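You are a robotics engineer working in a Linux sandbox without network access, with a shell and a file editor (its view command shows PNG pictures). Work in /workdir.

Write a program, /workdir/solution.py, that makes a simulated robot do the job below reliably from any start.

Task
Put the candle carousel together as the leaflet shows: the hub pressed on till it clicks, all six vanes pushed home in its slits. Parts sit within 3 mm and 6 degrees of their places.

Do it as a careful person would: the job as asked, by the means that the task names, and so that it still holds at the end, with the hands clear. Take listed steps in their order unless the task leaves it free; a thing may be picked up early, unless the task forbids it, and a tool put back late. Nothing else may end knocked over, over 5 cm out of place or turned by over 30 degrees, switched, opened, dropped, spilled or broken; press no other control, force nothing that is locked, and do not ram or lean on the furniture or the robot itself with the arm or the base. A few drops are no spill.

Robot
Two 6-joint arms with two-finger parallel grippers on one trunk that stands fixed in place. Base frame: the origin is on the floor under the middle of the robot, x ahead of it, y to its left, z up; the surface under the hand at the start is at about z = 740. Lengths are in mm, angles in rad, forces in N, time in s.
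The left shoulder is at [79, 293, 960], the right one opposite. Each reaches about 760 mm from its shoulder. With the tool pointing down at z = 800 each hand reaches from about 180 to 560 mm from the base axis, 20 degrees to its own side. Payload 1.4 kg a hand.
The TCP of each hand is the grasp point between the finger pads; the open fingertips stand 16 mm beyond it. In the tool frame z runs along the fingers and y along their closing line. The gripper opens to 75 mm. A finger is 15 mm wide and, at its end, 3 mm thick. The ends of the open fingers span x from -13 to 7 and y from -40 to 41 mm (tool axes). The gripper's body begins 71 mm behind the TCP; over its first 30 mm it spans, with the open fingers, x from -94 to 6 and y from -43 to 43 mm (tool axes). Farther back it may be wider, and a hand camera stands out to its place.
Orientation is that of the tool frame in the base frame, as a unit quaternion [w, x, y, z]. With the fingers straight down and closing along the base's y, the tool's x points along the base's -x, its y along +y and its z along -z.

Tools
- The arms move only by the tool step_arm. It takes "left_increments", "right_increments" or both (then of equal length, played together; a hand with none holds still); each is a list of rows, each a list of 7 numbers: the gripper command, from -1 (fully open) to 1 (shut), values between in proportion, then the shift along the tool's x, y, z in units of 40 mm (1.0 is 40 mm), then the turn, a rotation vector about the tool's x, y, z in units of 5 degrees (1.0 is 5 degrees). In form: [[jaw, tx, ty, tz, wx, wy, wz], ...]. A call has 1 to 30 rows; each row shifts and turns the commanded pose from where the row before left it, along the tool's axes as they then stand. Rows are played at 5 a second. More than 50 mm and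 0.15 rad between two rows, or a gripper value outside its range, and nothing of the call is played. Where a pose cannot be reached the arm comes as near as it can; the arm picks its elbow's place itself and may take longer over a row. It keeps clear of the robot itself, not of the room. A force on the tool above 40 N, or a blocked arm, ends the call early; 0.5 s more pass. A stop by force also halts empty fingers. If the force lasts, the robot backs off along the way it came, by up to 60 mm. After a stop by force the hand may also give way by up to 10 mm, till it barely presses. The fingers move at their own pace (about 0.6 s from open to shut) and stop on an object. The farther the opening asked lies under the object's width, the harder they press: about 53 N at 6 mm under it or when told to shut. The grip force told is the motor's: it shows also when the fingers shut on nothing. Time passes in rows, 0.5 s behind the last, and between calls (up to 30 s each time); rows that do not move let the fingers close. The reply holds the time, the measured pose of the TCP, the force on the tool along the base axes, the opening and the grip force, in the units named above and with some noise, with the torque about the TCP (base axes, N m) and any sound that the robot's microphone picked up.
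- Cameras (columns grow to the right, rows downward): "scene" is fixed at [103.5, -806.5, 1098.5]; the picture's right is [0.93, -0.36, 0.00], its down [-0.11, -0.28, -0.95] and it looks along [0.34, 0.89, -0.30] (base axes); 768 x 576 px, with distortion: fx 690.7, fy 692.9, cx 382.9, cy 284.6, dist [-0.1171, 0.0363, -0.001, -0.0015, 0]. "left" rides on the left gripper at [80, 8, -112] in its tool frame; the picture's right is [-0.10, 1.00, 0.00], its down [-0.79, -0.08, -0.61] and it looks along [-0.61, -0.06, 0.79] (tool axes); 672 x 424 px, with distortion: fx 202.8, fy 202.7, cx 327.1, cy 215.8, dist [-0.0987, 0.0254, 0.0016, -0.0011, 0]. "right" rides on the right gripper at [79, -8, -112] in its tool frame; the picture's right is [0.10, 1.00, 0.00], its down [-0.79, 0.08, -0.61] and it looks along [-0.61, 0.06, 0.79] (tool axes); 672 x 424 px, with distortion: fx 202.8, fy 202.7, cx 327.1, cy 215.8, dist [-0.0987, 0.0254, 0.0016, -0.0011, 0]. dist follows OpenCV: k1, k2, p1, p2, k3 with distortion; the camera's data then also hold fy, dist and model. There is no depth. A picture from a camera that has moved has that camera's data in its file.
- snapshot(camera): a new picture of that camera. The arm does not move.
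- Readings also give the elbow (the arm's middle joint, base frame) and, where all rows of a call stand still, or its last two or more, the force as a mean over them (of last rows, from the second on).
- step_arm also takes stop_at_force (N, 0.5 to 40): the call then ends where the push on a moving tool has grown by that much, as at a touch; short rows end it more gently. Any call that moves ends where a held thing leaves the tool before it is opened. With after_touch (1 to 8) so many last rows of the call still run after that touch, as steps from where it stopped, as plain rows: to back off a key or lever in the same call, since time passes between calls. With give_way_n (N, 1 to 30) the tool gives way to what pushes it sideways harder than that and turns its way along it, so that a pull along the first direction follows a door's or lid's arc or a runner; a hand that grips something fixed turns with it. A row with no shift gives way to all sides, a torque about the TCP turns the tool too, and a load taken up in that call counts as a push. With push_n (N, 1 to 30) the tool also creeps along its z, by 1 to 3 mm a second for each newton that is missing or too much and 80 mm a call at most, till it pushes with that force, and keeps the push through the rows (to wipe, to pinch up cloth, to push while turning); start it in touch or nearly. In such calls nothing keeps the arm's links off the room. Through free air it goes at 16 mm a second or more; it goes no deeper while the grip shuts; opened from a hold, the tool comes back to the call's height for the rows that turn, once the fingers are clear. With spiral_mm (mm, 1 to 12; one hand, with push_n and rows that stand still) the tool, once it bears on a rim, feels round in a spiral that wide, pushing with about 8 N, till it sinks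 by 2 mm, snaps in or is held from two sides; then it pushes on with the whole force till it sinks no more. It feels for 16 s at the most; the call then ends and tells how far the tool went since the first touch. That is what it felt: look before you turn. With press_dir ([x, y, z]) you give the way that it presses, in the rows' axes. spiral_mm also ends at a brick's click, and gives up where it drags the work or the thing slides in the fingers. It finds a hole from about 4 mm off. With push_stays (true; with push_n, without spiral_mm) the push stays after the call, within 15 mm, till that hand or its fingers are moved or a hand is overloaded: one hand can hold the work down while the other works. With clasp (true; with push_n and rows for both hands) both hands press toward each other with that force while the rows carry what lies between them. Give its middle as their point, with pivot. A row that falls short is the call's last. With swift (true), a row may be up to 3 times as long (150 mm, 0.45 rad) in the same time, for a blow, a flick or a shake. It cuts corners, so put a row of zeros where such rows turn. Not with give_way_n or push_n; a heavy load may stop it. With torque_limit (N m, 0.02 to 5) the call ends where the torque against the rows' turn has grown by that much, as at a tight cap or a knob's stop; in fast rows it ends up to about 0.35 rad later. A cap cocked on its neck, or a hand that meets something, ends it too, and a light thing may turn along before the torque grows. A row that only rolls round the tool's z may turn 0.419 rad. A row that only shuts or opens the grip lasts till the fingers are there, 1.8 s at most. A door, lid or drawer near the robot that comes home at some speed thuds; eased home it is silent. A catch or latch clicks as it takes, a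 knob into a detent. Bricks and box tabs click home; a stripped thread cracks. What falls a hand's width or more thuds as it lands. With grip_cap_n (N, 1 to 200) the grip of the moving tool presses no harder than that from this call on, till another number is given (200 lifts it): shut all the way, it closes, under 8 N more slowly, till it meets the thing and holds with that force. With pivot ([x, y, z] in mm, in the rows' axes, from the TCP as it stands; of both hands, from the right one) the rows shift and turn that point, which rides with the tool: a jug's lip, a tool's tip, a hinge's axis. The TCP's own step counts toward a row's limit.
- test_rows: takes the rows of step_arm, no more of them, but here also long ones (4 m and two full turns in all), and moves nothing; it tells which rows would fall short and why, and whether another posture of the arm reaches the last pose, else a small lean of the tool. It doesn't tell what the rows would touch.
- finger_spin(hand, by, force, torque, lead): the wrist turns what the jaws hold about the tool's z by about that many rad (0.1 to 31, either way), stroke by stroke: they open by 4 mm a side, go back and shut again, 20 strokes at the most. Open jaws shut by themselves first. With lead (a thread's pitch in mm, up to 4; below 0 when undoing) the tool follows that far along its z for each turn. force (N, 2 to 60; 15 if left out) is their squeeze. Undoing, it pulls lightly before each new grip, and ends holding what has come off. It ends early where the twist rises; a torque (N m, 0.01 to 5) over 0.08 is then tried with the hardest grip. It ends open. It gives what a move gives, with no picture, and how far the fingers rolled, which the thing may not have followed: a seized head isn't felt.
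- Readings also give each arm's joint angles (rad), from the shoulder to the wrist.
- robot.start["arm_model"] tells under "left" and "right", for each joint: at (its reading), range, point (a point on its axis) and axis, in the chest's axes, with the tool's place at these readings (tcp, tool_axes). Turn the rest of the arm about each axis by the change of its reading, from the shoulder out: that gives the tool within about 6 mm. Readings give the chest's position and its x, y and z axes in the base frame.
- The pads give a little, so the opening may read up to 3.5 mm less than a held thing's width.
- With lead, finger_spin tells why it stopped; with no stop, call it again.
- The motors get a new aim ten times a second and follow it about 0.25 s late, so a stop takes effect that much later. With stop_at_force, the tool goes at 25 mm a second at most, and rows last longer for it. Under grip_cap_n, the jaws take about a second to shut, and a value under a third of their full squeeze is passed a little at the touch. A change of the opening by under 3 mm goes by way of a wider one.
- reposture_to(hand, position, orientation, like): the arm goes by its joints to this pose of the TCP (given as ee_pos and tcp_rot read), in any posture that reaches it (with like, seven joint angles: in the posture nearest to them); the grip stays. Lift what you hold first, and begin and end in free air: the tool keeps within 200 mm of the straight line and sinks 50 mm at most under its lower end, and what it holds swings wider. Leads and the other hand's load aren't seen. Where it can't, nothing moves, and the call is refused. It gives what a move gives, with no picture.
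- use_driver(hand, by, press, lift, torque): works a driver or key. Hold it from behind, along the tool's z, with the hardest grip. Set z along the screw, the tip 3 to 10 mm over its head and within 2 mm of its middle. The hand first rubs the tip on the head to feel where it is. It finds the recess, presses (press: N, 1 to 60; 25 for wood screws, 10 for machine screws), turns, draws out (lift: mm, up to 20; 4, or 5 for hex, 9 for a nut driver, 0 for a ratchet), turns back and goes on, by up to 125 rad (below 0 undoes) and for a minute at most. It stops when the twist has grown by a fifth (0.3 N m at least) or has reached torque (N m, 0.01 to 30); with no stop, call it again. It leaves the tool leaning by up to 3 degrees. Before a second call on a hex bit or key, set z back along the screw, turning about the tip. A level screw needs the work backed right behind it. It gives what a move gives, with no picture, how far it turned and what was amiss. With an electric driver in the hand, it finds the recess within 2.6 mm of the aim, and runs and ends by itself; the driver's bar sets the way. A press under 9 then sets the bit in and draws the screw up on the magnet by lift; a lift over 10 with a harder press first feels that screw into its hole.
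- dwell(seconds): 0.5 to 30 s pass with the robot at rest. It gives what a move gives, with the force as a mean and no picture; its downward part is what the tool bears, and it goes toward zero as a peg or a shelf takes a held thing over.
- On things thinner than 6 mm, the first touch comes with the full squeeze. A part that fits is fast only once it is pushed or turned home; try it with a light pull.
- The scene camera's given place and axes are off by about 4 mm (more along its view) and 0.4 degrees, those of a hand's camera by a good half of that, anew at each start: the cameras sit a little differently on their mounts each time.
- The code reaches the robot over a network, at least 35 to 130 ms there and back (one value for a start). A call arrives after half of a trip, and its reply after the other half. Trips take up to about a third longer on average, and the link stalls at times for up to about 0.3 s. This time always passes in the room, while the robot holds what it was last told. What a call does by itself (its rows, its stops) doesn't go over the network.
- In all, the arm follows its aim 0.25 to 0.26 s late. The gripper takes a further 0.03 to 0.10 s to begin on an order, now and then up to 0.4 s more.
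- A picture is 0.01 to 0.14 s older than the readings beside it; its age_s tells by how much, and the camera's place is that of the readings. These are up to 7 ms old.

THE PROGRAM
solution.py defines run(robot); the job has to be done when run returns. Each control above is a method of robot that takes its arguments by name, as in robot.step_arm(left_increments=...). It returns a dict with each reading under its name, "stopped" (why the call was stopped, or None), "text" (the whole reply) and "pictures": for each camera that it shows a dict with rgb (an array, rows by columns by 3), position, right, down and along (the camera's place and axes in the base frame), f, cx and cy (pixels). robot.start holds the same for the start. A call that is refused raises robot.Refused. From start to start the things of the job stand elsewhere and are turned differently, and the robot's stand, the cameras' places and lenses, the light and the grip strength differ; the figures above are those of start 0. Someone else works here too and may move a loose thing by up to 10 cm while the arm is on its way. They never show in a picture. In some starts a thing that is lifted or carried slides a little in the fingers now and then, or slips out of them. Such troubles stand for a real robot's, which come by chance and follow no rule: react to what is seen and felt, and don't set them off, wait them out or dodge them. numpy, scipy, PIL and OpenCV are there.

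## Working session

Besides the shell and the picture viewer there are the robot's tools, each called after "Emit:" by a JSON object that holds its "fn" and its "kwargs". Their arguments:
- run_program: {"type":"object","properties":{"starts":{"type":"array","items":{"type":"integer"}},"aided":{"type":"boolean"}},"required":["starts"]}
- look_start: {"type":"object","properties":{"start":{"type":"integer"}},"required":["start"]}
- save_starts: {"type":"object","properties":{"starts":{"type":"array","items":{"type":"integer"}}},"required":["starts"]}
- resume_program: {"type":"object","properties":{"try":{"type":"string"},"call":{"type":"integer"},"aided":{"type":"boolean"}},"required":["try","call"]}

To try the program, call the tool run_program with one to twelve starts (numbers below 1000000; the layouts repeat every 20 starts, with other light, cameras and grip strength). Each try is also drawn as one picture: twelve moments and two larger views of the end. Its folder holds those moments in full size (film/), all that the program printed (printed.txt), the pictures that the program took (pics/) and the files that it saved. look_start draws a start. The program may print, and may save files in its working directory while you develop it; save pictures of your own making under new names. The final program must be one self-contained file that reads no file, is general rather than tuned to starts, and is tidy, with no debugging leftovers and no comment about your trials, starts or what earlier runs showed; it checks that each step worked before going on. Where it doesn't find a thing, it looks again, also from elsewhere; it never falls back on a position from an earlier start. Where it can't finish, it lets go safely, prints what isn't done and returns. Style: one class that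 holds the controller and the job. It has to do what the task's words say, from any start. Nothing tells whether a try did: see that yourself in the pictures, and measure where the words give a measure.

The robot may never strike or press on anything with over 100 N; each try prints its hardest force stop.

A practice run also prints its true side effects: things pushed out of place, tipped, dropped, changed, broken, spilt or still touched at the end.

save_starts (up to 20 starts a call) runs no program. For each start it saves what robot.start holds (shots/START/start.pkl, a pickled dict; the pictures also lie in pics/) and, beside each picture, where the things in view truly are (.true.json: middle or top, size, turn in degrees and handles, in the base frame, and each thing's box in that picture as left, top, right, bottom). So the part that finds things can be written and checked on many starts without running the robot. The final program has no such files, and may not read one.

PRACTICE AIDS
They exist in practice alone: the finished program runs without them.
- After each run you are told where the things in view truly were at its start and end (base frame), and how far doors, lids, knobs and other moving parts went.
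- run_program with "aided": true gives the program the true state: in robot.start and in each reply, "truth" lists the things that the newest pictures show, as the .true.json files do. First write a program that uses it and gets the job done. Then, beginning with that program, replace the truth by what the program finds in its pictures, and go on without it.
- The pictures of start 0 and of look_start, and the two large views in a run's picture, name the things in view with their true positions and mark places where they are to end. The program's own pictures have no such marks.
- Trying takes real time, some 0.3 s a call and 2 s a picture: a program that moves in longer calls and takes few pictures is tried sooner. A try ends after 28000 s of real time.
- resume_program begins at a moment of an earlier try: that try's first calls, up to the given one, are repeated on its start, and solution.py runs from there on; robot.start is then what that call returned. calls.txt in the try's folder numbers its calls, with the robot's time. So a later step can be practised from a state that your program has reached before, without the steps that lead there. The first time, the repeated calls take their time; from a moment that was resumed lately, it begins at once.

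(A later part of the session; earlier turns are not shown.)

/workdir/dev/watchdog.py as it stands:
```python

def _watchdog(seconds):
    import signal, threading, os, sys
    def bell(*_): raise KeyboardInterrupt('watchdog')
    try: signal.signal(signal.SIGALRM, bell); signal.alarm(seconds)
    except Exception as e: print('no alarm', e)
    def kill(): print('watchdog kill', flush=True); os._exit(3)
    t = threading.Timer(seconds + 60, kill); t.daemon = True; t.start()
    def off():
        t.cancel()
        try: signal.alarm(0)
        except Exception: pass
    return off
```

```bash
cd /workdir; cat src/6_job.py
```

```text
    # Choosing

    def best_pose(self, side, options, opening, obstacles):
        """Of (cost, tool poses, result), the merit and result of that which leaves most room at its poses."""
        rated = []
        for cost, poses, result in options:
            postures = [self.posture(side, poses[0])]
            if self.leeway(side, postures[0]) > .04:
                postures += [self.posture(side, T, postures[0]) for T in poses[1:]]
                leeway = min(self.leeway(side, q) for q in postures)
                if leeway > .04:
                    rated.append((min(leeway, .25) / .25 - cost - .08 * length(postures[0][4:] - [np.pi / 2, 0]),
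                                  postures, result))
        best = -np.inf, None
        for merit, postures, result in sorted(rated, key=lambda r: -r[0]):
            if merit > best[0]:
                room = min(self.clearance(side, q, opening, obstacles, limit=16) for q in postures)
                if room > 0 and merit + (room - 16) / 8 > best[0]:
                    best = merit + (room - 16) / 8, result
        return best

    def place_of(self, seat):
        return self.where(seat[0]) @ seat[1]

    def occupant(self, seat):
        return next((name for name, (parent, local) in self.seats.items()
                     if parent == seat[0] and apart(local, seat[1])[0] < 1), None)

    def still_to_swing(self, home):
        """By how much the rotor must turn to bring a slit to the end of the stretch where the right hand can serve it."""
        return wrap(bearing(self.where('base')[:3, 3] - self.arms['right'].links.points[0]) - 90 - bearing(home[:3, 2]))

    def served_slit(self):
        return min(KINDS['vane'].seats, key=lambda seat: abs(self.still_to_swing(self.place_of(seat)) - 42))

    def swung(self, home, share=1):
        """Where a vane's place is after a share of its swing."""
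        axis = pose(self.where('base')[:3, 3])
        return axis @ rz(share * self.still_to_swing(home)) @ inv(axis) @ home

    def choose_seat(self, name, hold, opening):
        """The merit of the best seat for a part on which the tool has a given hold, and that seat."""
        kind, options, other = kind_of(name), [], OPPOSITE[kind_of(name).side]
        for (parent, local), spin in product(kind.seats, kind.turns):
            if not self.occupant((parent, local)):
                home = self.where(parent) @ local @ spin
                poses = [home @ hold, home @ at(0, 0, kind.entry + 22) @ hold, home @ hold @ at(0, 0, -40)]
                if name in VANES:
                    poses.append(self.swung(home) @ hold)
                options.append((0, poses, (parent, local @ spin)))
        obstacles = self.obstacles(kind.side, other, other + ' arm', *(VANES if name in VANES else [name]))
        return self.best_pose(kind.side, options, opening, obstacles)

    def fallen(self, name):
        return self.tree[name][0] is None

    def finger_room(self, name):
        return 8 if self.fallen(name) else 20

    def choose_grasp(self, name):
        """The tool's pose on a part that suits both its picking and its placing, and the part's width there."""
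        kind, part, best, other = kind_of(name), self.where(name), (-np.inf, None), OPPOSITE[kind_of(name).side]
        obstacles = self.obstacles(kind.side, name, other, other + ' arm')
        for hold, width, cost in kind.holds:
            if 2 - cost > best[0]:
                options = [(cost, [part @ G, part @ G @ at(0, 0, -50), at(0, 0, 30) @ part @ G], G)
                           for G in (spin @ hold for spin in kind.turns)]
                merit, grasp = self.best_pose(kind.side, options, width + self.finger_room(name), obstacles)
                if merit + 1 > best[0]:
                    merit += 1 if name in self.seats else self.choose_seat(name, hold, width + 12)[0]
                    best = max(best, (merit, (grasp, width)), key=lambda b: b[0])
        if best[1] is None:
            raise Trouble(f'there is no way to take the {name} to its place')
        return best[1]

    def outward(self, name):
        return unit(self.place_of(self.seats[name])[:3, 2] * [1, 1, 0])

    def at_tip(self, name, stance, out):
        """The tool's pose when the side of its shut fingers is so far off a vane's tip."""
        way, (sign, slant, lean) = self.outward(name), stance
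        T = aim(apply(self.where(name), VANE_TIP) + out * way, bearing(way) + 90 * sign + slant, lean)
        return T @ rx(-10 * sign) @ at(4, -4.7 * sign, -6)

    def at_edge(self, name, stance):
        """The tool's pose when the pad of one open finger lies under a vane's lower edge."""
        (sign, tilt, slant, lean), rim = stance, apply(self.where(name), self.forms['vane'].skin)
        R = rz(bearing(self.outward(name)) + slant) @ rx(tilt) @ ry(180 + lean)
        return at(*rim[np.argmin(rim @ R[:3, 1])]) @ R @ rz(90 - 90 * sign) @ at(3, 37.5 * sign, -6)

    def carried(self, name, T, angle, rise, inward=0):
        """A tool's pose at a vane, taken round the rotor's axis, up and toward the hub."""
        axis = pose(self.where('hub')[:3, 3])
        return axis @ rz(angle) @ at(*-inward * self.outward(name) + [0, 0, rise]) @ inv(axis) @ T

    def choose_scoop(self, name, angle):
        """The merit of the best way to reach under a vane and to take it round by an angle, and the hand and stance."""
        plans = []
        for side in SIDES:
            options, other = [], OPPOSITE[side]
            for stance in product((-1, 1), (TILT - 10, TILT), (10, 30), range(-45, 46, 15)):
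                start, end = (self.carried(name, self.at_edge(name, stance), spin, -6) for spin in (-4, angle + 13))
                leeway = min(self.leeway(side, self.posture(side, end @ at(0, 0, back))) for back in (0, -30))
                if leeway > .08:
                    cost = (TILT - stance[1]) / 30 + stance[2] / 60 + abs(stance[3]) / 300 - min(leeway, .2) * 3
                    options.append((cost, [start, start @ at(0, 0, -30)], (side, stance)))
            plans.append(self.best_pose(side, options, 75, self.obstacles(side, other, other + ' arm', name)))
        return max(plans, key=lambda plan: plan[0] + .3 * (plan is plans[1]))

    def choose_stances(self, pair):
        """For two opposite vanes, the hand for each and how it stands at the tip."""
        best = -np.inf, None
        for sides in (SIDES, SIDES[::-1]):
            limbs, total, plan = [], 0, []
            for side, name in zip(sides, pair):
                options = [(abs(stance[1]) / 40, [self.at_tip(name, stance, out) for out in (18, -6)], stance)
                           for stance in product((-1, 1), (-20, 0, 20), (10, 25, 40, 55))]
                obstacles = self.obstacles(side, OPPOSITE[side], OPPOSITE[side] + ' arm', name) + limbs
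                merit, stance = self.best_pose(side, options, 0, obstacles)
                total, plan = total + merit, plan + [(side, name, stance)]
                limbs = self.limbs(side, self.posture(side, self.at_tip(name, stance, 0)), 0) if stance else []
            best = max(best, (total, plan), key=lambda b: b[0])
        if best[1] is None:
            raise Trouble('the vanes cannot be reached')
        return best[1]

    def post_watcher(self, side, point, camera, worker_poses=()):
        """Sets a free hand where it sees a point from another side than a camera does, clear of the working hand."""
        worker = OPPOSITE[side]
        limbs = [limb for T in worker_poses for limb in self.limbs(worker, self.posture(worker, T, self.arms[worker].q), 60)]
        obstacles, mount = self.obstacles(side) + limbs, self.tree[side + ' camera'][1][:3, 3]
        screens = limbs[:3] + [body for body in obstacles if body.frame in self.seats]
        if 'hub' in self.seats:
            obstacles.append(self.body('sweep', self.where('hub')))
        taken, options, probes = unit(point - self.where(camera)[:3, 3]), [], point + box(-5, 5, -5, 5, -5, 5)
        for heading, lean in product(range(-120, 121, 15), (20, 35, 50, 65)):
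            for aside, ahead in [(0, 85), (0, 120), (0, 160), (0, 200), *product((-125, 125), (30, 80, 140))]:
                T = aim(point, heading, lean) @ at(-45, aside, -ahead)
                eye = apply(T, mount)
                way, hidden = unit(point - eye), cast(screens, eye, unit(probes - eye)).depth < length(probes - eye)
                options.append((length(point - eye) / 100 + 2 * abs(way @ taken) + 2 * hidden.mean() - way[2]
                                + min(apart(T, self.where(side))[0] / 100, .3), T))
        for _, T in sorted(options, key=lambda option: option[0]):
            q = self.posture(side, T)
            if self.leeway(side, q) > .08 and self.clearance(side, q, 75, obstacles, limit=24) > 23:
                return self.travel(side, T, 75)
        self.park(side)

    # The steps of the job

    def survey(self):
        """Looks over the table from above for the base, the holders still in use and the parts that were missed."""
        wanted = {'base'} | {self.tree[name][0] for name in PARTS} | self.missed - {self.held(side) for side in SIDES}
        views = {side: [name for name in ('base', holder, *PARTS) if name in wanted]
                 for side, holder in zip(SIDES, HOLDERS[1:]) if not self.held(side)}
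        missing, self.missed = set().union(*views.values()), {name for name in PARTS if self.tree[name][0] == 'astray'}
        for (x, y, heading), side in product(((350, 210, -15), (380, 130, -25), (380, 300, 5), (300, 250, 20)), views):
            sign = 1 if side == 'left' else -1
            if missing.intersection(views[side]):
                self.travel(side, aim((x, sign * y, 1020), sign * heading, 18), 75)
                pic = self.snap(side)
                scores = self.study(pic)
                for name in (name for name in views[side] if name in missing):
                    if scores.get(name, 0) > .65 or name in HOLDERS and self.find(pic, name):
                        missing.remove(name)
                    elif name in PARTS and self.find_part(pic, name):
                        missing.remove(name)
                        self.seats.pop(name, None)
                if 'hub' in self.seats and min(scores.get(name, 1) for name in self.riders('spindle')) < MATCH + .1:
                    self.find_heading(pic)
        missing -= set(PARTS) & set(self.known())
        if missing:
            raise Trouble(f'the {" and the ".join(sorted(missing))} cannot be found')

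    def grip(self, name):
        """Shuts a hand on a part. One that has fallen is first seen from more sides, and the fingertips go down to rest."""
        side = kind_of(name).side
        for _ in range(2 * self.fallen(name)):
            self.post_watcher(side, self.body(name, self.where(name)).box[0], side + ' camera')
            self.look(side, name)
        grasp, width = self.choose_grasp(name)
        self.make_room(side, [self.where(name) @ grasp @ at(0, 0, back) for back in (0, -50)])
        self.travel(side, self.where(name) @ grasp @ at(0, 0, -50), width + self.finger_room(name))
        for back, within in ((22, 2), (0, .7)):
            self.look(side, self.tree[name][0], name)
            self.steer(side, self.where(name) @ grasp @ at(0, 0, -back), within)
        if self.fallen(name):
            self.glide(side, at(0, 0, -2.5) @ self.where(side), load=0)
        self.set_opening(side, width + 4, 1)
        self.set_opening(side, 0)
        if not width - 4.5 < self.now[side + '_opening'] < width + 2:
            raise Trouble(f'the fingers have not closed on the {name}')
        self.origins[name], local = (self.tree[name][0], self.tree[name][1] @ self.error(name)), self.where(name, side)
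        local = at(0, -apply(local, grasp[:3, 3])[1], 0) @ local
        self.hang(name, side, local, (.7, .5, .7, 1.5, 1.5, 1.5), inv(local))

    def lift(self, name):
        side = kind_of(name).side
        self.glide(side, at(0, 0, 18) @ self.where(side), 3, load=0)
        self.glide(side, at(0, 0, 14) @ self.where(side))
        self.look(side, name)

    def track(self, name, home, out):
        """The tool's pose when the part that it holds is so far out of its place; the arch first meets the spindle's top."""
        if name == 'arch':
            lean = apply(self.where('spindle'), [0, 0, 176]) - home[:3, 3]
            home = at(*lean[:2] * np.clip((out - 20) / 20, 0, 1), 0) @ home
        return home @ at(0, 0, out) @ self.where(kind_of(name).side, name)

    def standing_out(self, name, home):
        return (inv(home) @ self.where(name))[2, 3]

    def press(self, name, home, out, force):
        side = kind_of(name).side
        self.glide(side, self.track(name, home, out), 3, self.bend(side, -force * home[:3, 2], self.where(name)[:3, 3]))

    def push(self, name, home, goal):
        """Feeds the held part in till it is so far out, or clicks. It presses harder while it stalls, but lightly on the rim."""
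        kind, force, out = kind_of(name), 0, self.standing_out(name, home)
        for _ in range(45):
            if out < goal or name == 'hub' and self.clicked:
                break
            self.press(name, home, max(out - 2.5, goal - 1.5), force)
            before, out = out, self.standing_out(name, home)
            if before - out > 3:
                force = max(force - 2, 0)
            elif before - out < .6:
                if force >= (kind.force if out < kind.depth - 3 else 4):
                    break
                force += 2
        if force:
            self.press(name, home, out, 0)

    def watch(self, name, seat):
        """Looks with both hands how far the held part stands out of a seat, after a push that may have moved either."""
        side = kind_of(name).side
        if self.arched() and seat[0] != 'base':
            self.rock(1.5 if name in VANES else .5)
        self.loosen('base', .1)
        self.loosen(name, .5)
        self.look(side, 'base', name)
        self.look(OPPOSITE[side], seat[0], name)
        return self.standing_out(name, self.place_of(seat))

    def approach(self, name):
        """Brings the held part before the best seat, and the other hand to where it can watch. Gives the seat."""
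        kind, side = kind_of(name), kind_of(name).side
        seat = self.choose_seat(name, self.where(side, name), self.now[side + '_opening'] + 12)[1]
        if seat is None:
            self.put_back(name)
            raise Trouble(f'the {name} cannot be brought to its place')
        home = self.place_of(seat)
        poses = [self.track(name, home, out) for out in (kind.entry + 22, 0)]
        if name in VANES:
            poses += [self.track(name, self.swung(home, share), 0) for share in (.5, 1)]
        self.make_room(side, poses)
        self.travel(side, poses[0])
        self.loosen(name)
        self.look(side, seat[0], name)
        self.post_watcher(OPPOSITE[side], apply(self.place_of(seat), [0, 0, sum(kind.gates[0]) + 3]), side + ' camera', poses)
        self.look(OPPOSITE[side], seat[0], name)
        return seat

    def enter(self, name, seat, gate, shift):
        """Feeds the held part through a gate under the eyes of both hands, or draws it back. Tells whether it went in."""
        side, (out, height) = kind_of(name).side, gate
        self.steer(side, self.track(name, self.place_of(seat), out + 6), 1.5)
        self.look(side, seat[0], name)
        self.look(OPPOSITE[side], seat[0], name)
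        home, entered = self.place_of(seat) @ at(*shift, 0), False
        self.steer(side, self.track(name, home, out + 2), .5, apply(self.where(name, side), [0, 0, height]), home[:3, 2])
        try:
            self.push(name, home, out - 8)
            entered = self.watch(name, seat) < out - (2.8 if name in VANES else 4.5)
        finally:
            entered |= name == 'hub' and self.clicked
            if not entered:
                self.press(name, home, out + 8, 0)
                self.settle()
                self.loosen(name)
        return entered

    def insert(self, name):
        """Sets the held part into a seat, trying afresh and a little aside if it catches on a rim. Gives the seat."""
        kind = kind_of(name)
        for shifts in (((0, 0), (0, 0)), ((0, 0), (0, 1.2), (0, -1.2)), ((1.2, 0), (-1.2, 0))):
            seat, entered = self.approach(name), False
            try:
                entered = all(any(self.enter(name, seat, gate, shift) for shift in shifts) for gate in kind.gates)
            finally:
                if not entered and self.standing_out(name, self.place_of(seat)) < kind.entry:
                    self.press(name, self.place_of(seat), kind.entry + 8, 0)
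            if entered:
                return seat
        raise Trouble(f'the {name} does not go in')

    def swing(self, name, home):
        """Turns the rotor by the vane in the hand, so that the next slit comes round."""
        shares = np.linspace(0, 1, 2 + int(abs(self.still_to_swing(home)) / 3))[1:]
        self.follow('right', [at(0, 0, .5) @ self.track(name, self.swung(home, share), -2.5) for share in shares], 0)

    def release(self, side):
        self.set_opening(side, self.now[side + '_opening'] + 14)
        self.glide(side, self.where(side) @ at(0, 0, -40), 6)

    def finish(self, name, seat):
        """Pushes a part that is in its seat home, and lets go of it. The rotor gives way before a vane and is followed."""
        kind, side = kind_of(name), kind_of(name).side
        try:
            for _ in range(4 if name in VANES and name not in self.seats else 0):
                self.push(name, self.place_of(seat), max(self.standing_out(name, self.place_of(seat)) - 9, -3))
                if self.watch(name, seat) < 2.5:
                    break
            self.settle()
            if name not in VANES:
                self.push(name, self.place_of(seat), -3.5 if name == 'hub' else -.5)
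            elif set(VANES) - {name, *self.seats}:
                self.swing(name, self.place_of(seat))
        finally:
            part, home = self.where(name), self.place_of(seat)
            if name != 'arch' and name not in VANES:
                seat = seat[0], seat[1] @ rz(bearing((inv(home) @ part)[:3, 0]))
            self.seats[name] = seat
            self.hang(name, seat[0], seat[1] @ kind.droop, (.3, .3, 1.5, 1.5, 1.5, 2))
            self.settle(bearing(part[:3, 2]) - bearing(home[:3, 2]) if name in VANES else 0)
            self.release(side)
        self.look(side, seat[0], name)
        self.look(OPPOSITE[side], name)
        if name not in VANES:
            self.check(name)

    def facing(self, name):
        return self.occupant(('hub', rz(180) @ self.seats[name][1]))

    def squeeze(self, name):
        """Pushes a vane and the opposite one home between the fingertips of both hands, and sets the rotor upright."""
        pair = name, self.facing(name)
        plan = self.choose_stances(pair)
        for side, vane, stance in plan:
            self.travel(side, self.at_tip(vane, stance, 18), 0)
            self.look(side, 'hub', vane)
        for side, vane, stance in plan:
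            self.steer(side, self.at_tip(vane, stance, 5), 1.5)
            self.look(side, 'hub', vane)
        lean = (self.where('hub') - self.where('base'))[:3, 3] @ self.outward(name) * self.outward(name)
        for out, force, share in ((-2, 0, .5), (-2, 2, 1), (0, 0, 1), (5, 0, 1)):
            goals = {}
            for side, vane, stance in plan:
                T = self.at_tip(vane, stance, out - self.standing_out(vane, self.place_of(self.seats[vane])))
                goals[side] = at(*-share * lean) @ T, -force * self.outward(vane)
            self.ease(goals, 8)
        for side, vane, stance in plan:
            self.glide(side, at(*13 * self.outward(vane)) @ self.where(side))
        self.settle()
        for vane in pair:
            self.hang(vane, 'hub', self.seats[vane][1] @ kind_of(vane).droop, (.3, .3, 2, 2.5, 1, 1.5))
        for side, vane, _ in plan:
            self.look(side, 'hub', vane)
        for vane in pair:
            self.check(vane)

    def level(self, name, angle):
        """Raises a vane that has sunk in the play of its slit, and turns the rotor on by it.

        One finger carries the blade up along the slant of the slit and sets it down square to that; friction holds it.
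        """
        plan = self.choose_scoop(name, angle)[1]
        if plan is None:
            raise Trouble(f'the {name} cannot be reached')
        side, stance = plan
        self.make_room(side, [self.carried(name, self.at_edge(name, stance), spin, 0) for spin in (0, angle + 13)])
        self.travel(side, self.carried(name, self.at_edge(name, stance), -5, -6) @ at(0, 0, -30), 75)
        self.look(side, 'hub', name)
        self.steer(side, self.carried(name, self.at_edge(name, stance), -4, -5), 1.5)
        self.look(side, 'hub', name)
        T = self.at_edge(name, stance)
        stops = (-4, -5, 0), (4.5, LIFT, 1.5), (10, LIFT, 3), (13, LIFT - 7, 3), (13 + angle, -4, 3), (7 + angle, -8, 3)
        for start, end in zip(stops, stops[1:]):
            rows = max(6, int((end[0] - start[0]) / PACE))
            self.follow(side, [self.carried(name, T, *step) for step in np.linspace(start, end, rows + 1)[1:]], 0)
        self.glide(side, self.where(side) @ at(0, 0, -30))
        self.settle(max(angle - 1, 3))
        self.hang(name, 'hub', self.seats[name][1] @ ry(3.2), (.3, .3, 1.5, 4, 1, 1.5), at(0, 0, 6))
        self.look(side, 'hub', name)

    def check(self, name):
        """Notes whether a part, as last seen, sits in its place. Opposite vanes are measured together, from tip to tip."""
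        miss = inv(self.place_of(self.seats[name])) @ self.where(name)
        if name in VANES and self.facing(name):
            miss[2, 3] = (miss[2, 3] + self.standing_out(self.facing(name), self.place_of(self.seats[self.facing(name)]))) / 2
        self.done[name] = (length(miss[:2, 3]) < 2 and miss[2, 3] < 1.4 and (name != 'hub' or self.clicked)
                           and miss[2, 2] > np.cos(np.radians(1.6 if name == 'spindle' and self.arched() else 8)))

    def assemble(self, name):
        """Puts a part in its place; one that already stands in its seat is pushed home, or set upright."""
        if set(VANES) <= set(self.seats) and name in ('spindle', 'arch', *VANES):
            return self.squeeze(name if name in VANES else max(VANES, key=lambda vane: self.where(vane, 'base')[1, 2]))
        if not self.held(kind_of(name).side):
            self.grip(name)
            if name not in self.seats:
                self.lift(name)
        self.finish(name, self.seats.get(name) or self.insert(name))

    def next_part(self, tries):
        """The first part in the leaflet's order that needs work, or the vane by which the rotor is turned on for it."""
        wanted = (name for name in PARTS if not self.done[name] and tries[name, True] < 2 or name not in self.seats)
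        held, name = self.held('left') or self.held('right'), next(wanted, None)
        loose = [vane for vane in VANES if vane not in self.seats]
        if loose and name in VANES and not held:
            return self.occupant(self.served_slit()) or loose[0]
        return held or name

    def inspect(self):
        """Looks at the finished carousel from above with each hand, taking no part's place for granted."""
        self.settle()
        for name in PARTS[2:]:
            self.doubt(name, (.2, .2, 0, 0, 0, 0) if name == 'hub' else (.3, .3, 1, 1, 1, 1))
        for side, sign in zip(SIDES, (1, -1)):
            self.park(OPPOSITE[side])
            views = [aim(self.where('base')[:3, 3] + [-30, sign * 40, 275], -sign * 35, lean) for lean in (25, 35, 45)]
            self.travel(side, max(views, key=lambda T: min(self.leeway(side, self.posture(side, T)), .15)), 75)
            self.look(side, 'base', 'hub', *VANES, 'finial')
        for name in PARTS:
            self.check(name)

    def recover(self):
        """Draws the hands back after a step has gone wrong, and looks again where things are."""
        for side in SIDES:
            name, arm = self.held(side), self.arms[side]
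            if name and self.now[side + '_opening'] < 2:
                self.hang(name, 'astray', np.eye(4), np.zeros(6))
                self.missed.add(name)
            elif not name and arm.jaw > -1 and self.now[side + '_opening'] > 2:
                self.set_opening(side, max(self.now[side + '_opening'], 37.5 * (1 - arm.jaw)) + 12)
        self.settle()
        jammed = any(arm.stopped_at for arm in self.arms.values())
        for side in sorted(SIDES, key=lambda side: self.arms[side].stopped_at):
            if jammed or self.held(side):
                self.park(side)
        self.survey()

    def put_back(self, name):
        """Sets a held part down where it was taken from."""
        side = kind_of(name).side
        T = self.place_of(self.origins[name]) @ self.where(side, name)
        self.travel(side, at(0, 0, 30) @ T)
        self.look(side)
        self.steer(side, at(0, 0, 18) @ self.place_of(self.origins[name]) @ self.where(side, name), .7)
        self.glide(side, self.place_of(self.origins[name]) @ self.where(side, name), 3, load=0)
        self.hang(name, *self.origins[name], (1, 1, 1, 2, 2, 2))
        self.release(side)

    def leave(self):
        """Lets go of what is still held, takes the hands away and tells what is not done."""
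        for side in SIDES:
            try:
                if self.held(side):
                    self.put_back(self.held(side))
                self.park(side)
            except (Trouble, self.robot.Refused) as trouble:
                print(f'Leaving: {trouble}.')
        left = [name for name in PARTS if not self.done[name]]
        print(f'Not done: {", ".join(left)}.' if left else 'The carousel is together.')

    def work(self):
        """Takes the steps one by one; after one that fails it looks round and goes on from what it sees."""
        for side in SIDES:
            self.fit(self.prepare(self.now['pictures'][side], side), [side])
        tries, troubles, shaken, inspected = Counter(), 0, True, False
        for _ in range(45):
            try:
                if shaken:
                    self.recover()
                name, shaken = self.next_part(tries), False
                tries[name, name in self.seats] += 1
                if tries[name, False] > 6 or inspected and not name:
                    break
                inspected = not name
                self.assemble(name) if name else self.inspect()
            except (Trouble, self.robot.Refused) as trouble:
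                print(f'Looking again: {trouble}.')
                troubles, shaken, inspected = troubles + 1, True, False
                if troubles > 12:
                    break
        self.leave()


def run(robot):
    Carousel(robot).work()
```

```bash
cd /workdir; cat dev/x3.py; echo ------; cat dev/hooks.py; echo -----; cat dev/build.py; cat /tmp/full.py
```

```text
LIMIT = 4200
VARIANTS = [(45, 8, 4), (35, 8, 4), (55, 8, 4), (45, 10, 2), (45, 8, 8), (55, 10, 4)]
def attempt(c, f):
    try: f()
    except Trouble as e:
        try: c.recover()
        except Trouble: pass
def experiment(c):
    near = lambda h: min(VANES, key=lambda n: abs(wrap(bearing(c.outward(n)) - h)))
    attempt(c, lambda: c.park('left'))
    togo = lambda n: wrap(c.still_to_swing(c.place_of(c.seats[n])) - 55)
    for k in range(6):
        n = min(VANES, key=lambda n: abs(togo(n) - (50 if k else 30))); attempt(c, lambda: c.level(n, max(0, round(togo(n))) if k < 5 else 0))
def second(c):
    near = lambda h: min(VANES, key=lambda n: abs(wrap(bearing(c.outward(n)) - h)))
    for h in (-30, -90, -150, 150, -30, -90):
        if Carousel.choose_scoop(c, near(h), 0)[0] > -.5: attempt(c, lambda: c.level(near(h), 0))
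    attempt(c, c.inspect)
def script(c):
    global TILT, LIFT, PACE
    k = int(sum(next(t['centre'][:2] for t in c.robot.start['truth'] if t['name'].endswith('base'))))
    TILT, LIFT, PACE = VARIANTS[PICK.get(k, 0) % 6]; c.say('VARIANT', TILT, LIFT, PACE)
    leave = c.leave; c.leave = lambda: None
    plain = c.assemble
    def assemble(name):
        if name == 'finial' and not getattr(c, 'tried', 0): c.tried = 1; experiment(c)
        return plain(name)
    c.assemble = assemble
    c.work(); c.say('  after work', c.vanes(), '|', c.seen())
    if len(c.seats) == 12 and time.time() - c.t0 < 2600: second(c)
    leave()
    for _ in range(2): c.send({'left': []}, 90); c.say('  at end', c.vanes())
PICK = {422: 0, 425: 1, 510: 2, 429: 3, 502: 4, 452: 5, 496: 6, 464: 7, 447: 8, 438: 9, 532: 10, 465: 11}
------


import pickle, time, base64, zlib, traceback, os
np.set_printoptions(precision=1, suppress=True, linewidth=220)
HALF = dict(base=18, spindle=88, arch=74, finial=19, candle=32, vane=41.5, hub=12, block=11, rest=10)
STATE = None; LIMIT = 1500; OVER = True
def short(n): return n[:2] + (n[-1] if ' ' in n else '')
def six(T): return np.r_[T[:3, 3], np.degrees(rotvec(T[:3, :3]))]
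_init = Trouble.__init__
def _told(self, *a):
    _init(self, *a)
    if DEV: DEV[0].say('  TROUBLE', *a)
Trouble.__init__ = _told; DEV = []
class Wrap:
    def __init__(s, robot, dev): s.r, s.d, s.start, s.Refused = robot, dev, robot.start, getattr(robot, 'Refused', Exception)
    def step_arm(s, **k):
        s.d.calls += 1; r = s.r.step_arm(**k)
        notes = [l for l in r['text'].split('\n') if l.split(':')[0] not in r or l.startswith('heard') or 'reach' in l]
        if notes or r['stopped']: s.d.say('   NOTE', r['stopped'] or '', notes)
        return r
    def snapshot(s, **k):
        s.d.calls += 1; r = s.r.snapshot(**k); s.d.truth = r.get('truth') or []; return r
class Dev(Carousel):
    KEEP = ('tree', 'mean', 'cov', 'arms', 'seats', 'clicks', 'calls')
    def __init__(s, robot):
        s.calls = 0; s.truth = []; s.t0 = time.time(); s.logf = open('log.txt', 'w'); s.rec = []; s.pushing = None
        w = Wrap(robot, s); DEV.append(s)
        if STATE:
            st = pickle.loads(zlib.decompress(base64.b64decode(STATE))); now = dict(robot.start); w.start = st.pop('start')
            super().__init__(w); s.__dict__.update(st); s.now.update({k: v for k, v in now.items() if k != 'pictures'})
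            s.now.update(st['now'])
        else: super().__init__(w)
        s.start0 = {k: v for k, v in w.start.items() if k != 'pictures'}
        s.start0['pictures'] = {c: {k: v for k, v in p.items() if k != 'rgb'} for c, p in w.start['pictures'].items()}
    def say(s, *a): print(f"[{s.calls} t{s.now['time_s']:.0f}]", *a, file=s.logf, flush=True)
    def state(s): return {k: v for k, v in s.__dict__.items() if not callable(v) and k not in ('robot', 'forms', 'room', 'logf', 'rec', 't0', 'start0', 'truth', 'now', 'rng')}
    def mark(s, tag):
        st = s.state(); st['start'] = s.start0; st['now'] = {k: v for k, v in s.now.items() if k not in ('pictures', 'truth')}
        pickle.dump(st, open(f'ck_{s.calls:04d}_{tag.replace(" ", "")}.pkl', 'wb')); s.say('=====', tag, f'real {time.time() - s.t0:.0f}')
    def grip(s, name): s.mark('pick ' + name); s.pushing = name; return super().grip(name)
    def insert(s, name): s.mark('place ' + name); s.pushing = name; return super().insert(name)
    def finish(s, name, *a):
        s.mark('finish ' + name); name == 'finial' and s.say('  entered', s.vanes()); super().finish(name, *a)
        s.say('  DONE' if s.done[name] else '  NOTDONE', name, six(inv(s.place_of(s.seats[name])) @ s.where(name)), s.tr())
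    def release(s, side):
        if s.pushing == 'finial': s.say('  pushed', s.vanes())
        super().release(side)
        if s.pushing == 'finial': s.say('  released', s.vanes())
    def swing(s, name, home): r = super().swing(name, home); s.say('  swing', s.tr()); return r
    def squeeze(s, name):
        s.mark('squeeze ' + name); s.pushing = name; s.say('  before', s.vanes()); s.sq = True
        try: super().squeeze(name)
        finally: s.sq = False
        s.say('  after', s.vanes(), '|', s.seen())
    def level(s, name, angle):
        s.mark(f'level {name}'); s.pushing = name; s.say('  before', s.vanes(), angle); s.lv = name
        try: super().level(name, angle)
        finally: s.lv = None
        s.say('  after', s.vanes(), '|', s.seen())
    def choose_scoop(s, name, angle):
        t = time.time(); r = super().choose_scoop(name, angle); s.say('  scoop', name, f'{bearing(s.outward(name)):.0f}', angle, f'{r[0]:.1f}', r[1], f'{time.time() - t:.0f}s'); return r
    def follow(s, side, poses, load=None):
        super().follow(side, poses, load)
        if getattr(s, 'lv', None) and load is not None:
            d = (s.where(side) - poses[-1])[:3, 3]; way = unit((s.where(side) @ at(0, 37.5 * (-1 if s.where(side)[2, 1] > 0 else 1), 0) - s.where('hub'))[:3, 3] * [1, 1, 0])
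            s.say('   lv', s.vanes(), f'{side[0]}[{d @ way:+.1f} {cross(way, d)[2]:+.1f} {d[2]:+.1f}]')
    def ease(s, goals, rows):
        super().ease(goals, rows); out = ''
        for side, (T, F) in goals.items():
            d = (s.where(side) - T)[:3, 3]; way = unit((T - s.where('hub'))[:3, 3] * [1, 1, 0])
            out += f" {side[0]}[{d @ way:+.1f} {cross(way, d)[2]:+.1f} {d[2]:+.1f}] z{T[2, 3] - s.where('hub')[2, 3]:.1f}"
        s.say('   sq', s.vanes(), out)
    def vanes(s):
        t = s.now.get('truth') or []; H = [x for x in t if x['name'].endswith('hub')]
        if not H: return ''
        h = H[0]; V = sorted((x for x in t if x['name'].endswith('vane') and x['centre'][2] > 850), key=lambda x: round((x['yaw'] - h['yaw']) / 60) % 6)
        return f"hub{np.array(h['centre']).astype(int)}{h['yaw']:.0f}/{h['tilt']} " + ' '.join(f"{(x['yaw'] - h['yaw'] + 30) % 60 - 30:+.0f}/{np.ptp(x['foot_top_z']):.0f}/{length(np.subtract(x['centre'], h['centre'])[:2]):.0f}" for x in V)
    def seen(s):
        t = s.now.get('truth') or []; H = [x for x in t if x['name'].endswith('hub')]; V = [x for x in t if x['name'].endswith('vane')]; out = []
        for n in VANES:
            if n in s.seats:
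                out.append(f"{n[-1]}:" + '%.1f/%.1f/%.1f' % tuple(six(inv(s.place_of(s.seats[n])) @ s.where(n))[2:5]))
                if H and V:
                    x = min(V, key=lambda x: length(x['centre'] - apply(s.where(n), [0, 0, 41.5])))
                    if length(x['centre'] - apply(s.where(n), [0, 0, 41.5])) < 22: out[-1] += f"({(x['yaw'] - H[0]['yaw'] + 30) % 60 - 30:+.0f})"
        return ' '.join(out)
    def inspect(s):
        s.mark('inspect'); s.say('  before', s.vanes(), '|', s.seen()); super().inspect(); s.say('  after', s.vanes(), '|', s.seen())
        for n in s.seats: s.say('  insp', n, six(inv(s.place_of(s.seats[n])) @ s.where(n)))
    def recover(s): s.mark('recover'); s.say('  RECOVER', s.tr(True)); return super().recover()
    def tr(s, every=False):
        t = s.now.get('truth') or []; H = [np.array(x['centre']) for x in t if x['name'].endswith('hub')]
        return ' '.join(f"{x['name'].split()[-1][:2]}{np.array(x['centre']).astype(int)}{x['yaw']:.0f}/{x['tilt']}".replace('  ', ' ') + (f"r{length((x['centre'] - H[0])[:2]):.1f}" if H and x['name'].endswith('vane') and x['centre'][2] > 800 else '')
                        for x in t if every or x['name'].split()[-1] in ('hub', 'arch', (s.pushing or ' x').split()[0]) and x['centre'][2] > 790)
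    def push(s, name, home, *a):
        s.ps = (name, home); s.trace = []
        try: return super().push(name, home, *a)
        finally: s.ps = None; s.say('  push', ' '.join(s.trace), s.tr() if name in VANES else '')
    def watch(s, name, seat):
        r = super().watch(name, seat); s.say('  watch', name, six(inv(s.place_of(seat)) @ s.where(name)), 'hub', s.where('hub', 'base')[:2, 3] if 'hub' in s.seats else '', s.tr() if name in VANES else ''); return r
    def bend(s, side, force, point): s.lastF = length(force); return super().bend(side, force, point)
    def drive(s, side, path, load=None):
        a = s.arms[side]; q0 = a.q
        try: return super().drive(side, path, load)
        finally:
            s.rec.append(dict(side=side, q0=q0, path=np.array(path), q=a.q, cmd=a.command, load=load, sag=a.sag.copy(), F=s.now[side + '_contact_force'], call=s.calls))
            if getattr(s, 'ps', None):
                n, home = s.ps; d = (inv(home) @ s.where(n))[:3, 3]
                s.trace.append(f"{d[2]:.1f}/{length(d[:2]):.1f}" + (f'@{s.lastF:.0f}' if s.lastF else ''))
    def steer(s, side, T, within, point=(0, 0, 0), *a):
        c = s.calls; super().steer(side, T, within, point, *a)
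        s.say('  steer', s.calls - c, apply(s.where(side), point) - apply(T, point), f'{apart(s.where(side), T)[1]:.1f}deg')
    def travel(s, side, goal, *a):
        super().travel(side, goal, *a); T = s.where(side); z = T[:3, 2]
        s.say('  travel', side, T[:3, 3], f'head {bearing(z):.0f} lean {np.degrees(np.arccos(-z[2])):.0f} leeway {s.leeway(side, s.arms[side].q):.2f}')
    def prepare(s, pic, side): return super().prepare(pic, side) if 'rgb' in pic else None
    def fit(s, pic, names):
        if pic is None: return {}
        m = super().fit(pic, names); s.match = m; s.first = getattr(s, 'first', None) or m; return m
    def find_part(s, pic, name):
        t = time.time(); r = super().find_part(pic, name); s.say('  find_part', name, r, six(s.where(name) @ inv(kind_of(name).lying[0])) if r else '', f'{time.time() - t:.0f}s'); return r
    def choose_grasp(s, name):
        t = time.time(); g, w = super().choose_grasp(name); G = s.where(name) @ g
        s.say('  grasp', name, g[:3, 3], w, f'lean {np.degrees(np.arccos(-G[2, 2])):.0f} {time.time() - t:.0f}s'); return g, w
    def find(s, pic, name, *a):
        r = super().find(pic, name, *a); s.say('  find', name, r, six(s.where(name)) if r else ''); return r
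    def study(s, pic):
        s.first = None; before = s.belief(); r = super().study(pic)
        txt = ' '.join(f"{short(n)}:{k}/{v * 100:.0f}" for n, (k, v) in sorted(s.first.items()) if k >= 12)
        s.say('  look', pic['camera'][0], txt, ' '.join('LOST:' + short(n) for n, v in r.items() if v < MATCH), s.rel())
        pickle.dump(dict(pic={k: v for k, v in pic.items() if k not in ('rgb', 'image', 'shares')}, before=before, after=s.belief(), arms=s.arms, truth=s.truth,
                         now={k: v for k, v in s.now.items() if k not in ('pictures', 'truth', 'text')}), open(f'lk_{s.calls:04d}.pkl', 'wb'))
        return r
    def rel(s):
        n = s.held('left') or s.held('right') or s.pushing
        if not n or n not in s.known() or 'base' not in s.tree: return ''
        k = n.split()[0]; est = apply(s.where(n, 'base'), [0, 0, HALF[k]]); out = f'| {short(n)} {est}'
        B = [t for t in s.truth if t['name'].endswith('base')]; P = [t for t in s.truth if t['name'].endswith(k)]
        if B and P:
            B = inv(at(*B[0]['centre']) @ rz(B[0]['yaw']) @ at(0, 0, -18))
            if (B @ s.where('base'))[0, 0] < 0: B = rz(180) @ B
            t = min(P, key=lambda t: length(apply(B, t['centre']) - est)); out += f" true{apply(B, t['centre']) - est} tilt{t['tilt']}"
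        return out
def run(robot):
    off = _watchdog(LIMIT); c = None
    try: c = Dev(robot); script(c)
    except BaseException as e:
        print(traceback.format_exc()[-700:] if not isinstance(e, Trouble) else f'TROUBLE {e}')
        if c: c.say('EXC', repr(e))
    finally:
        off()
        if c: c.mark('end'); pickle.dump(c.rec, open('rec.pkl', 'wb')); print('calls', c.calls, 'sim', c.now['time_s'], 'real', round(time.time() - c.t0))
-----
import glob,sys,os
# build.py [script.py]  -> solution.py ; with a script: dev build with hooks
src=''.join(open(f).read() for f in sorted(glob.glob('/workdir/src/*.py')))
open('/workdir/dev/sol.py','w').write(src)
if len(sys.argv)>1:
    if sys.argv[1]=='lib': sys.exit()
    src+=open('/workdir/dev/watchdog.py').read()+open('/workdir/dev/hooks.py').read()
    for a in sys.argv[1:]: src+='\n'+(open(a).read() if os.path.exists(a) else a)+'\n'
open('/workdir/solution.py','w').write(src)
LIMIT = 5400
def script(c): c.work()
```

```bash
cd /workdir; cat src/3_kit.py; cat src/5_move.py
```

```text
# The kit

SIDES = ('left', 'right')
OPPOSITE = dict(left='right', right='left')
HOLDERS = ('base', 'block', 'rest')
VANES = [f'vane {k + 1}' for k in range(6)]
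PARTS = ['spindle', 'arch', 'candle 1', 'candle 2', 'hub', *VANES, 'finial']
FRAMES = [*HOLDERS, *PARTS] + [side + piece for side in SIDES for piece in (' shift', ' joints', '', ' camera')]
SPAN = {name: slice(6 * i, 6 * i + 6) for i, name in enumerate(FRAMES)}
UNITS = np.repeat([1, np.pi / 180], 3)

WANDER = np.array([1.5, 1.5, 1.5, .3, .3, .3])           # the tool's error that joint offsets don't explain
SLIDING = np.array([2, .3, 2, .5, 2, .5])                # how a part may shift in the fingers, in the tool's axes
STIFFNESS = np.array([300, 400, 300, 15, 17, 10]) * 1e3  # of the joints, N mm per rad
MATCH = .46                                              # the share of its edges that shows a thing to be there
TILT, LIFT, PACE = 45, 8, 4
PARKING = dict(left=aim((270, 340, 1030), 0, 15), right=aim((270, -340, 1030), 0, 15))

# Where each part lies in its holder.
HOMES = {'spindle': ('block', -40, 15, 6), 'arch': ('block', 0, 95, 10), 'candle 1': ('block', -60, -85, 8),
         'candle 2': ('block', -3, -85, 8), 'hub': ('block', 50, 0, 22), 'finial': ('block', 55, -85, 14),
         **{name: ('rest', (-56.4, 51.6)[k // 3], 63.5 * (k % 3 - 1), 22) for k, name in enumerate(VANES)}}


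def part_kind(colour, lying, holds, seats, depth, side='left', stored=np.eye(4), play=(.7, .7, .2, 2, 2, 0), turns=24,
              gates=(), force=6, droop=np.eye(4), deep=16):
    """How a kind of part is handled.

    lying: its poses on a flat surface; holds: (tool pose on it, width, cost); seats: (frame, its pose there);
    depth: how far its foot goes into the seat; side: the hand for it; stored, play: how, and how loosely, it lies in
    its holder; turns: in how many turns about its z it is the same; gates: where it is threaded before its foot goes
    in (how far out it is then, and at what height on it); force: the hardest push it may need; droop: how it sinks
    in its seat; deep: how far the fingertips reach past a hold where there is room.
    """
    holds = [(T @ at(0, 0, reach - 16), width, cost + (deep - reach) / 3)
             for T, width, cost in holds for reach in {deep, 6, 3, 1}]
    gates = [*gates, (depth, 0)]
    return SimpleNamespace(colour=colour, lying=lying, holds=sorted(holds, key=lambda hold: hold[2]), seats=seats,
                           depth=depth, side=side, stored=stored, play=play, gates=gates, entry=gates[0][0],
                           turns=[rz(360 * k / turns) for k in range(turns)], force=force, droop=droop)


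KINDS = dict(
    spindle=part_kind(
        WHITE, [at(0, 0, 33.5) @ ry(101.5) @ at(0, 0, -22) @ rz(spin) for spin in (0, 60)],
        [(aim((0, 0, z), 0, lean), 5, (z + lean - 150) / 200)
         for z, lean in ((130, 20), (130, 30), (130, 40), (150, 20), (150, 30), (150, 45), (130, 60))],
        [('base', at(0, 0, 7))], depth=14, play=(.5, .5, .2, 1.2, 1.2, 3)),
    arch=part_kind(
        WOOD, [at(0, 0, 7.5) @ rx(88.5) @ at(0, 0, -85)],
        [(aim((x, 0, z), 90, lean), 16, .4) for x in (-50, 50) for z, lean in ((58, 62), (63, 65), (68, 68))]
        + [(aim((0, 0, 138), 0, lean) @ at(0, 0, 4), 18, 0) for lean in (-20, 0, 20, 40)]
        + [(aim((-x, 0, z), 0, lean) @ at(0, 0, 5), 11.6, .2) for x, z, lean in ((40, 117, 35), (50, 80, 30))],
        [('base', at(0, 0, 10))], depth=11, play=(.7, .7, .2, 1.5, .5, .7), turns=2, gates=[(46, 127)], force=10, deep=7),
    candle=part_kind(
        WHITE, [at(0, 0, 7) @ ry(90) @ at(0, 0, -31)],
        [(aim((0, 0, 46), 0, lean), 14, abs(lean - 40) / 100) for lean in (25, 35, 45, 55)] + [(aim((0, 0, 46), 0, 65), 14, 1)],
        [('base', at(0, y, 22)) for y in (-64.5, 64.5)], depth=13, turns=72),
    hub=part_kind(
        RED, [np.eye(4), at(0, 0, 24) @ ry(90) @ at(0, 0, -12)],
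        [(aim((0, 0, 16), 30, lean), 48, lean / 40) for lean in (10, 15, 20, 25, 30, 40)],
        [('spindle', at(0, 0, 164))], depth=12, play=(2, 2, .2, .2, .2, 3), turns=6, force=14, deep=11),
    vane=part_kind(
        WOOD, [at(0, 0, 2) @ FLAT],
        [(inv(FLAT) @ rx(roll) @ aim((x, 0, 0), 180, lean), width, abs(lean - 15) / 40 + abs(roll) / 15 + (16 - x) / 10)
         for x, width in ((16, 31), (2, 24.5)) for lean in (-10, 0, 8, 15, 22) for roll in (0, 6, 12)],
        [('hub', slit(k) @ at(-12.5, 0, 0) @ ry(90)) for k in range(6)], depth=12.5, side='right', stored=FLAT,
        play=(1.5, 2, .1, .2, .2, 2.5), turns=1, force=4, droop=rx(3.5) @ ry(3.2), deep=11),
    finial=part_kind(
        GREEN, [at(0, 0, 8.2) @ ry(90) @ at(0, 0, -21)],
        [(aim((0, 0, 19.5), 0, lean), 16.5, lean / 100) for lean in (15, 25, 35)]
        + [(aim((0, 0, 19.5), 0, lean), 16.5, 1) for lean in (50, 65)],
        [('hub', at(0, 0, 16))], depth=8, force=4, deep=6))


def kind_of(name):
    return KINDS[name.split()[0]]


class Trouble(Exception):
    """A step has not worked."""


    # Moving

    def rows(self, side, commands):
        """The rows that take an arm's command through joint postures."""
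        arm, rows = self.arms[side], []
        T = forward(arm.links, arm.command)[0]
        for q in commands:
            distance, angle = apart(T, forward(arm.links, q)[0])
            for posture in np.linspace(arm.command, q, 2 + int(max(distance / 40, angle / 7)))[1:]:
                U = forward(arm.links, posture)[0]
                step, T = inv(T) @ U, U
                rows.append(np.r_[arm.jaw, step[:3, 3] / 40, np.degrees(rotvec(step[:3, :3])) / 5].tolist())
            arm.command = q
        return rows

    def send(self, commands, rest):
        """Commands one arm or both through their joint postures, then lets them stand for some rows."""
        rows = {side: self.rows(side, path) for side, path in commands.items()}
        count = max(map(len, rows.values())) + rest
        for side in rows:
            rows[side] += [[self.arms[side].jaw, 0, 0, 0, 0, 0, 0]] * (count - len(rows[side]))
        for i in range(0, count, 30):
            reply = self.robot.step_arm(**{side + '_increments': rows[side][i:i + 30] for side in rows})
            self.now.update(reply)
            self.clicked |= self.arched() and any(word in str(reply.get('heard')) for word in ('snap', 'click'))
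            for side in rows:
                q = np.array(reply[side + '_joint angles'])[JOINTS]
                tool, points, axes = forward(self.arms[side].links, q)
                q += np.linalg.pinv(cross(axes, tool[:3, 3] - points).T) @ (reply[side + '_ee_pos'] - tool[:3, 3])
                self.read_joints(side, q)
            if reply['stopped'] or 'out of reach' in reply['text']:
                for arm in map(self.arms.get, rows):
                    arm.command, arm.stopped_at = arm.q, reply['time_s']
                raise Trouble(f'a move was stopped: {reply["stopped"] or "out of reach"}')

    def drive(self, side, path, load=None):
        """Leads an arm along postures, aiming past each by what weight and friction keep it short.

        A move through free air (no load) teaches that amount. A load is a further bend of the joints.
        """
        arm = self.arms[side]
        self.send({side: [q + arm.sag + (0 if load is None else load) for q in path]}, 1)
        if load is None:
            for _ in range(3):
                if np.abs(path[-1] - arm.q).max() > .015:
                    self.send({side: []}, 3)
            arm.sag = arm.sag + .6 * np.clip(path[-1] - arm.q, -.012, .012)

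    def posture(self, side, T, seed=None):
        """The readings at which the tool truly stands at a pose, or None."""
        links, offsets = self.arms[side].links, self.mean[SPAN[side + ' joints']]
        flange = inv(self.error(side + ' shift')) @ T @ inv(self.error(side))
        q = inverse(links, flange, links.rest if seed is None else seed + offsets)
        return None if q is None else q - offsets

    def leeway(self, side, q):
        links = self.arms[side].links
        return -1 if q is None else min(slack(links, q), slack(links, q + self.mean[SPAN[side + ' joints']]))

    def follow(self, side, poses, load=None):
        """Moves the tool through poses, one in each row."""
        path = [self.arms[side].q]
        for T in poses:
            path.append(self.posture(side, T, path[-1]))
            if self.leeway(side, path[-1]) < min(0, self.leeway(side, path[0]) - .03):
                raise Trouble(f'the {side} hand cannot reach that far')
        self.drive(side, path[1:], load)

    def glide(self, side, T, pace=8, load=None):
        """Moves the tool along a straight line, by the pace in each row."""
        start = self.where(side)
        distance, angle = apart(start, T)
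        shares = np.linspace(0, 1, 2 + int(max(distance / pace, angle / 3)))[1:]
        self.follow(side, [between(start, T, share) for share in shares], load)

    def steer(self, side, T, within, point=(0, 0, 0), way=None):
        """Brings the tool to a pose, till a point in its frame is close to where it should be, chiefly across a way."""
        way, start, sag = T[:3, 2] if way is None else way, self.where(side), self.arms[side].sag
        for attempt in range(6):
            self.glide(side, T, 6)
            miss = apply(self.where(side), point) - apply(T, point)
            if length(miss - .6 * (miss @ way) * way) < within:
                return
            if attempt and length(miss) > 6:
                self.arms[side].sag = sag
                self.glide(side, start, 6)
                raise Trouble(f'something is in the way of the {side} hand')

    def ease(self, goals, rows):
        """Moves both tools together by a short way, each to a pose at which it pushes with a force."""
        commands = {}
        for side, (T, force) in goals.items():
            arm, q = self.arms[side], self.posture(side, T, self.arms[side].q)
            if q is None:
                raise Trouble(f'the {side} hand cannot reach that far')
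            commands[side] = np.linspace(arm.command, q + arm.sag + self.bend(side, force, T[:3, 3]), rows + 1)[1:]
        self.send(commands, 0)

    def bend(self, side, force, point):
        """How far the joints yield when the arm pushes with a force at a point."""
        _, points, axes = forward(self.arms[side].links, self.arms[side].q + self.mean[SPAN[side + ' joints']])
        return cross(axes, point - apply(self.error(side + ' shift'), points)) @ force / STIFFNESS

    def set_opening(self, side, opening, rows=3):
        jaw = float(np.clip(1 - opening / 37.5, -1, 1))
        if abs(jaw - self.arms[side].jaw) > .01:
            self.arms[side].jaw = jaw
            self.send({side: []}, rows)

    def held(self, side):
        return next((name for name in PARTS if self.tree[name][0] == side), None)

    def obstacles(self, side, *but):
        return [body for body in self.bodies() if body.frame not in (side, side + ' arm', self.held(side), *but)]

    def clearance(self, side, q, opening, obstacles, load=None, limit=25):
        """How near an arm, and a part that it carries, comes to the obstacles at a posture."""
        own = self.limbs(side, q, opening)[:-1]
        if load:
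            own.append(self.body(load, own[2].T @ self.tree[load][1] @ self.error(load)))
        return gap(own, obstacles, limit)

    def route(self, side, goal):
        """The postures by which an arm gets to a goal and keeps clear, drawn back and raised at either end if need be."""
        arm, obstacles, load = self.arms[side], self.obstacles(side), self.held(side)
        opening = self.now[side + '_opening']
        ends = [(forward(arm.links, q)[0], self.clearance(side, q, opening, obstacles, load)) for q in (arm.q, goal)]
        if ends[1][1] < 0:
            return None

        def steps(a, b):
            distance, angle = apart(forward(arm.links, a)[0], forward(arm.links, b)[0])
            rows = int(np.ceil(max(distance / 22, angle / 4.5, np.abs(b - a).max() / .08) - 1e-6))
            shares = np.linspace(0, 1, rows + 2 if rows else 1)[1:, None]
            return list(a + (b - a) * shares ** 2 * (3 - 2 * shares))

        @cache
        def margin(a, b):
            least = 0
            for q in steps(np.array(a), np.array(b)):
                T = forward(arm.links, q)[0]
                wanted = min(22, *(room - 2 + .15 * apart(T, end)[0] for end, room in ends))
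                least = min(least, self.clearance(side, q, opening, obstacles, load, wanted) - wanted)
                if least < -max(1, .6 * wanted):
                    return -np.inf
            return least

        def ways_out(q):
            backs = [inverse(arm.links, forward(arm.links, q)[0] @ at(0, 0, -back), q) for back in (0, 25, 60)]
            return [(up + .1 * i, [back, back - up * np.eye(6)[1]]) for i, back in enumerate(backs)
                    for up in (0, .12, .25, .45) if i == 0 or self.leeway(side, back) > 0]

        options = [(a + b + len(middle) / 2, [arm.q, *first, *middle, *last[::-1], goal]) for (a, first), (b, last), middle
                   in product(ways_out(arm.q), ways_out(goal), ([], [self.posture(side, PARKING[side])]))]
        best = np.inf, None
        for cost, vias in sorted(options, key=lambda option: option[0]):
            legs = [(tuple(a), tuple(b)) for a, b in zip(vias, vias[1:])]
            for leg in legs[:2] + legs[-2:] + legs[2:-2]:
                cost -= margin(*leg) / 8 if cost < best[0] else 0
            best = min(best, (cost, vias), key=lambda b: b[0])
        return best[1] and [q for a, b in zip(best[1], best[1][1:]) for q in steps(a, b)]

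    def travel(self, side, T, opening=None):
        """Takes a hand to a pose by a free way; an empty hand that bars all ways is parked first.

        The fingers take a new opening before they set out, or on arrival where that leaves more room.
        """
        arm, goal, other = self.arms[side], self.posture(side, T), OPPOSITE[side]
        if self.leeway(side, goal) < 0:
            raise Trouble(f'the {side} hand cannot reach its place')
        if opening is not None:
            things = self.obstacles(side, other, other + ' arm')
            self.set_opening(side, max((opening, 37.5 * (1 - arm.jaw)), key=lambda width: min(
                self.clearance(side, q, width, things, limit=15) for q in (arm.q, goal))))
        path = self.route(side, goal)
        if path is None and T is not PARKING[side] and not self.held(other):
            self.park(other)
            path = self.route(side, goal)
        if path is None:
            raise Trouble(f'the {side} hand has no free way')
        if arm.stopped_at:
            arm.command, arm.sag, arm.stopped_at = arm.q, np.zeros(6), 0
        if path:
            self.drive(side, path)
        if opening is not None:
            self.set_opening(side, opening)

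    def park(self, side):
        if apart(self.where(side), PARKING[side])[0] > 30:
            self.travel(side, PARKING[side])

    def make_room(self, side, poses):
        """Parks the other hand if it stands near any of the poses that a hand is to take."""
        other = OPPOSITE[side]
        limbs = self.limbs(other, self.arms[other].q, 75)
        for T in poses:
            q = self.posture(side, T)
            if q is not None and self.clearance(side, q, 60, limbs, self.held(side), 20) < 20:
                return self.park(other)
```

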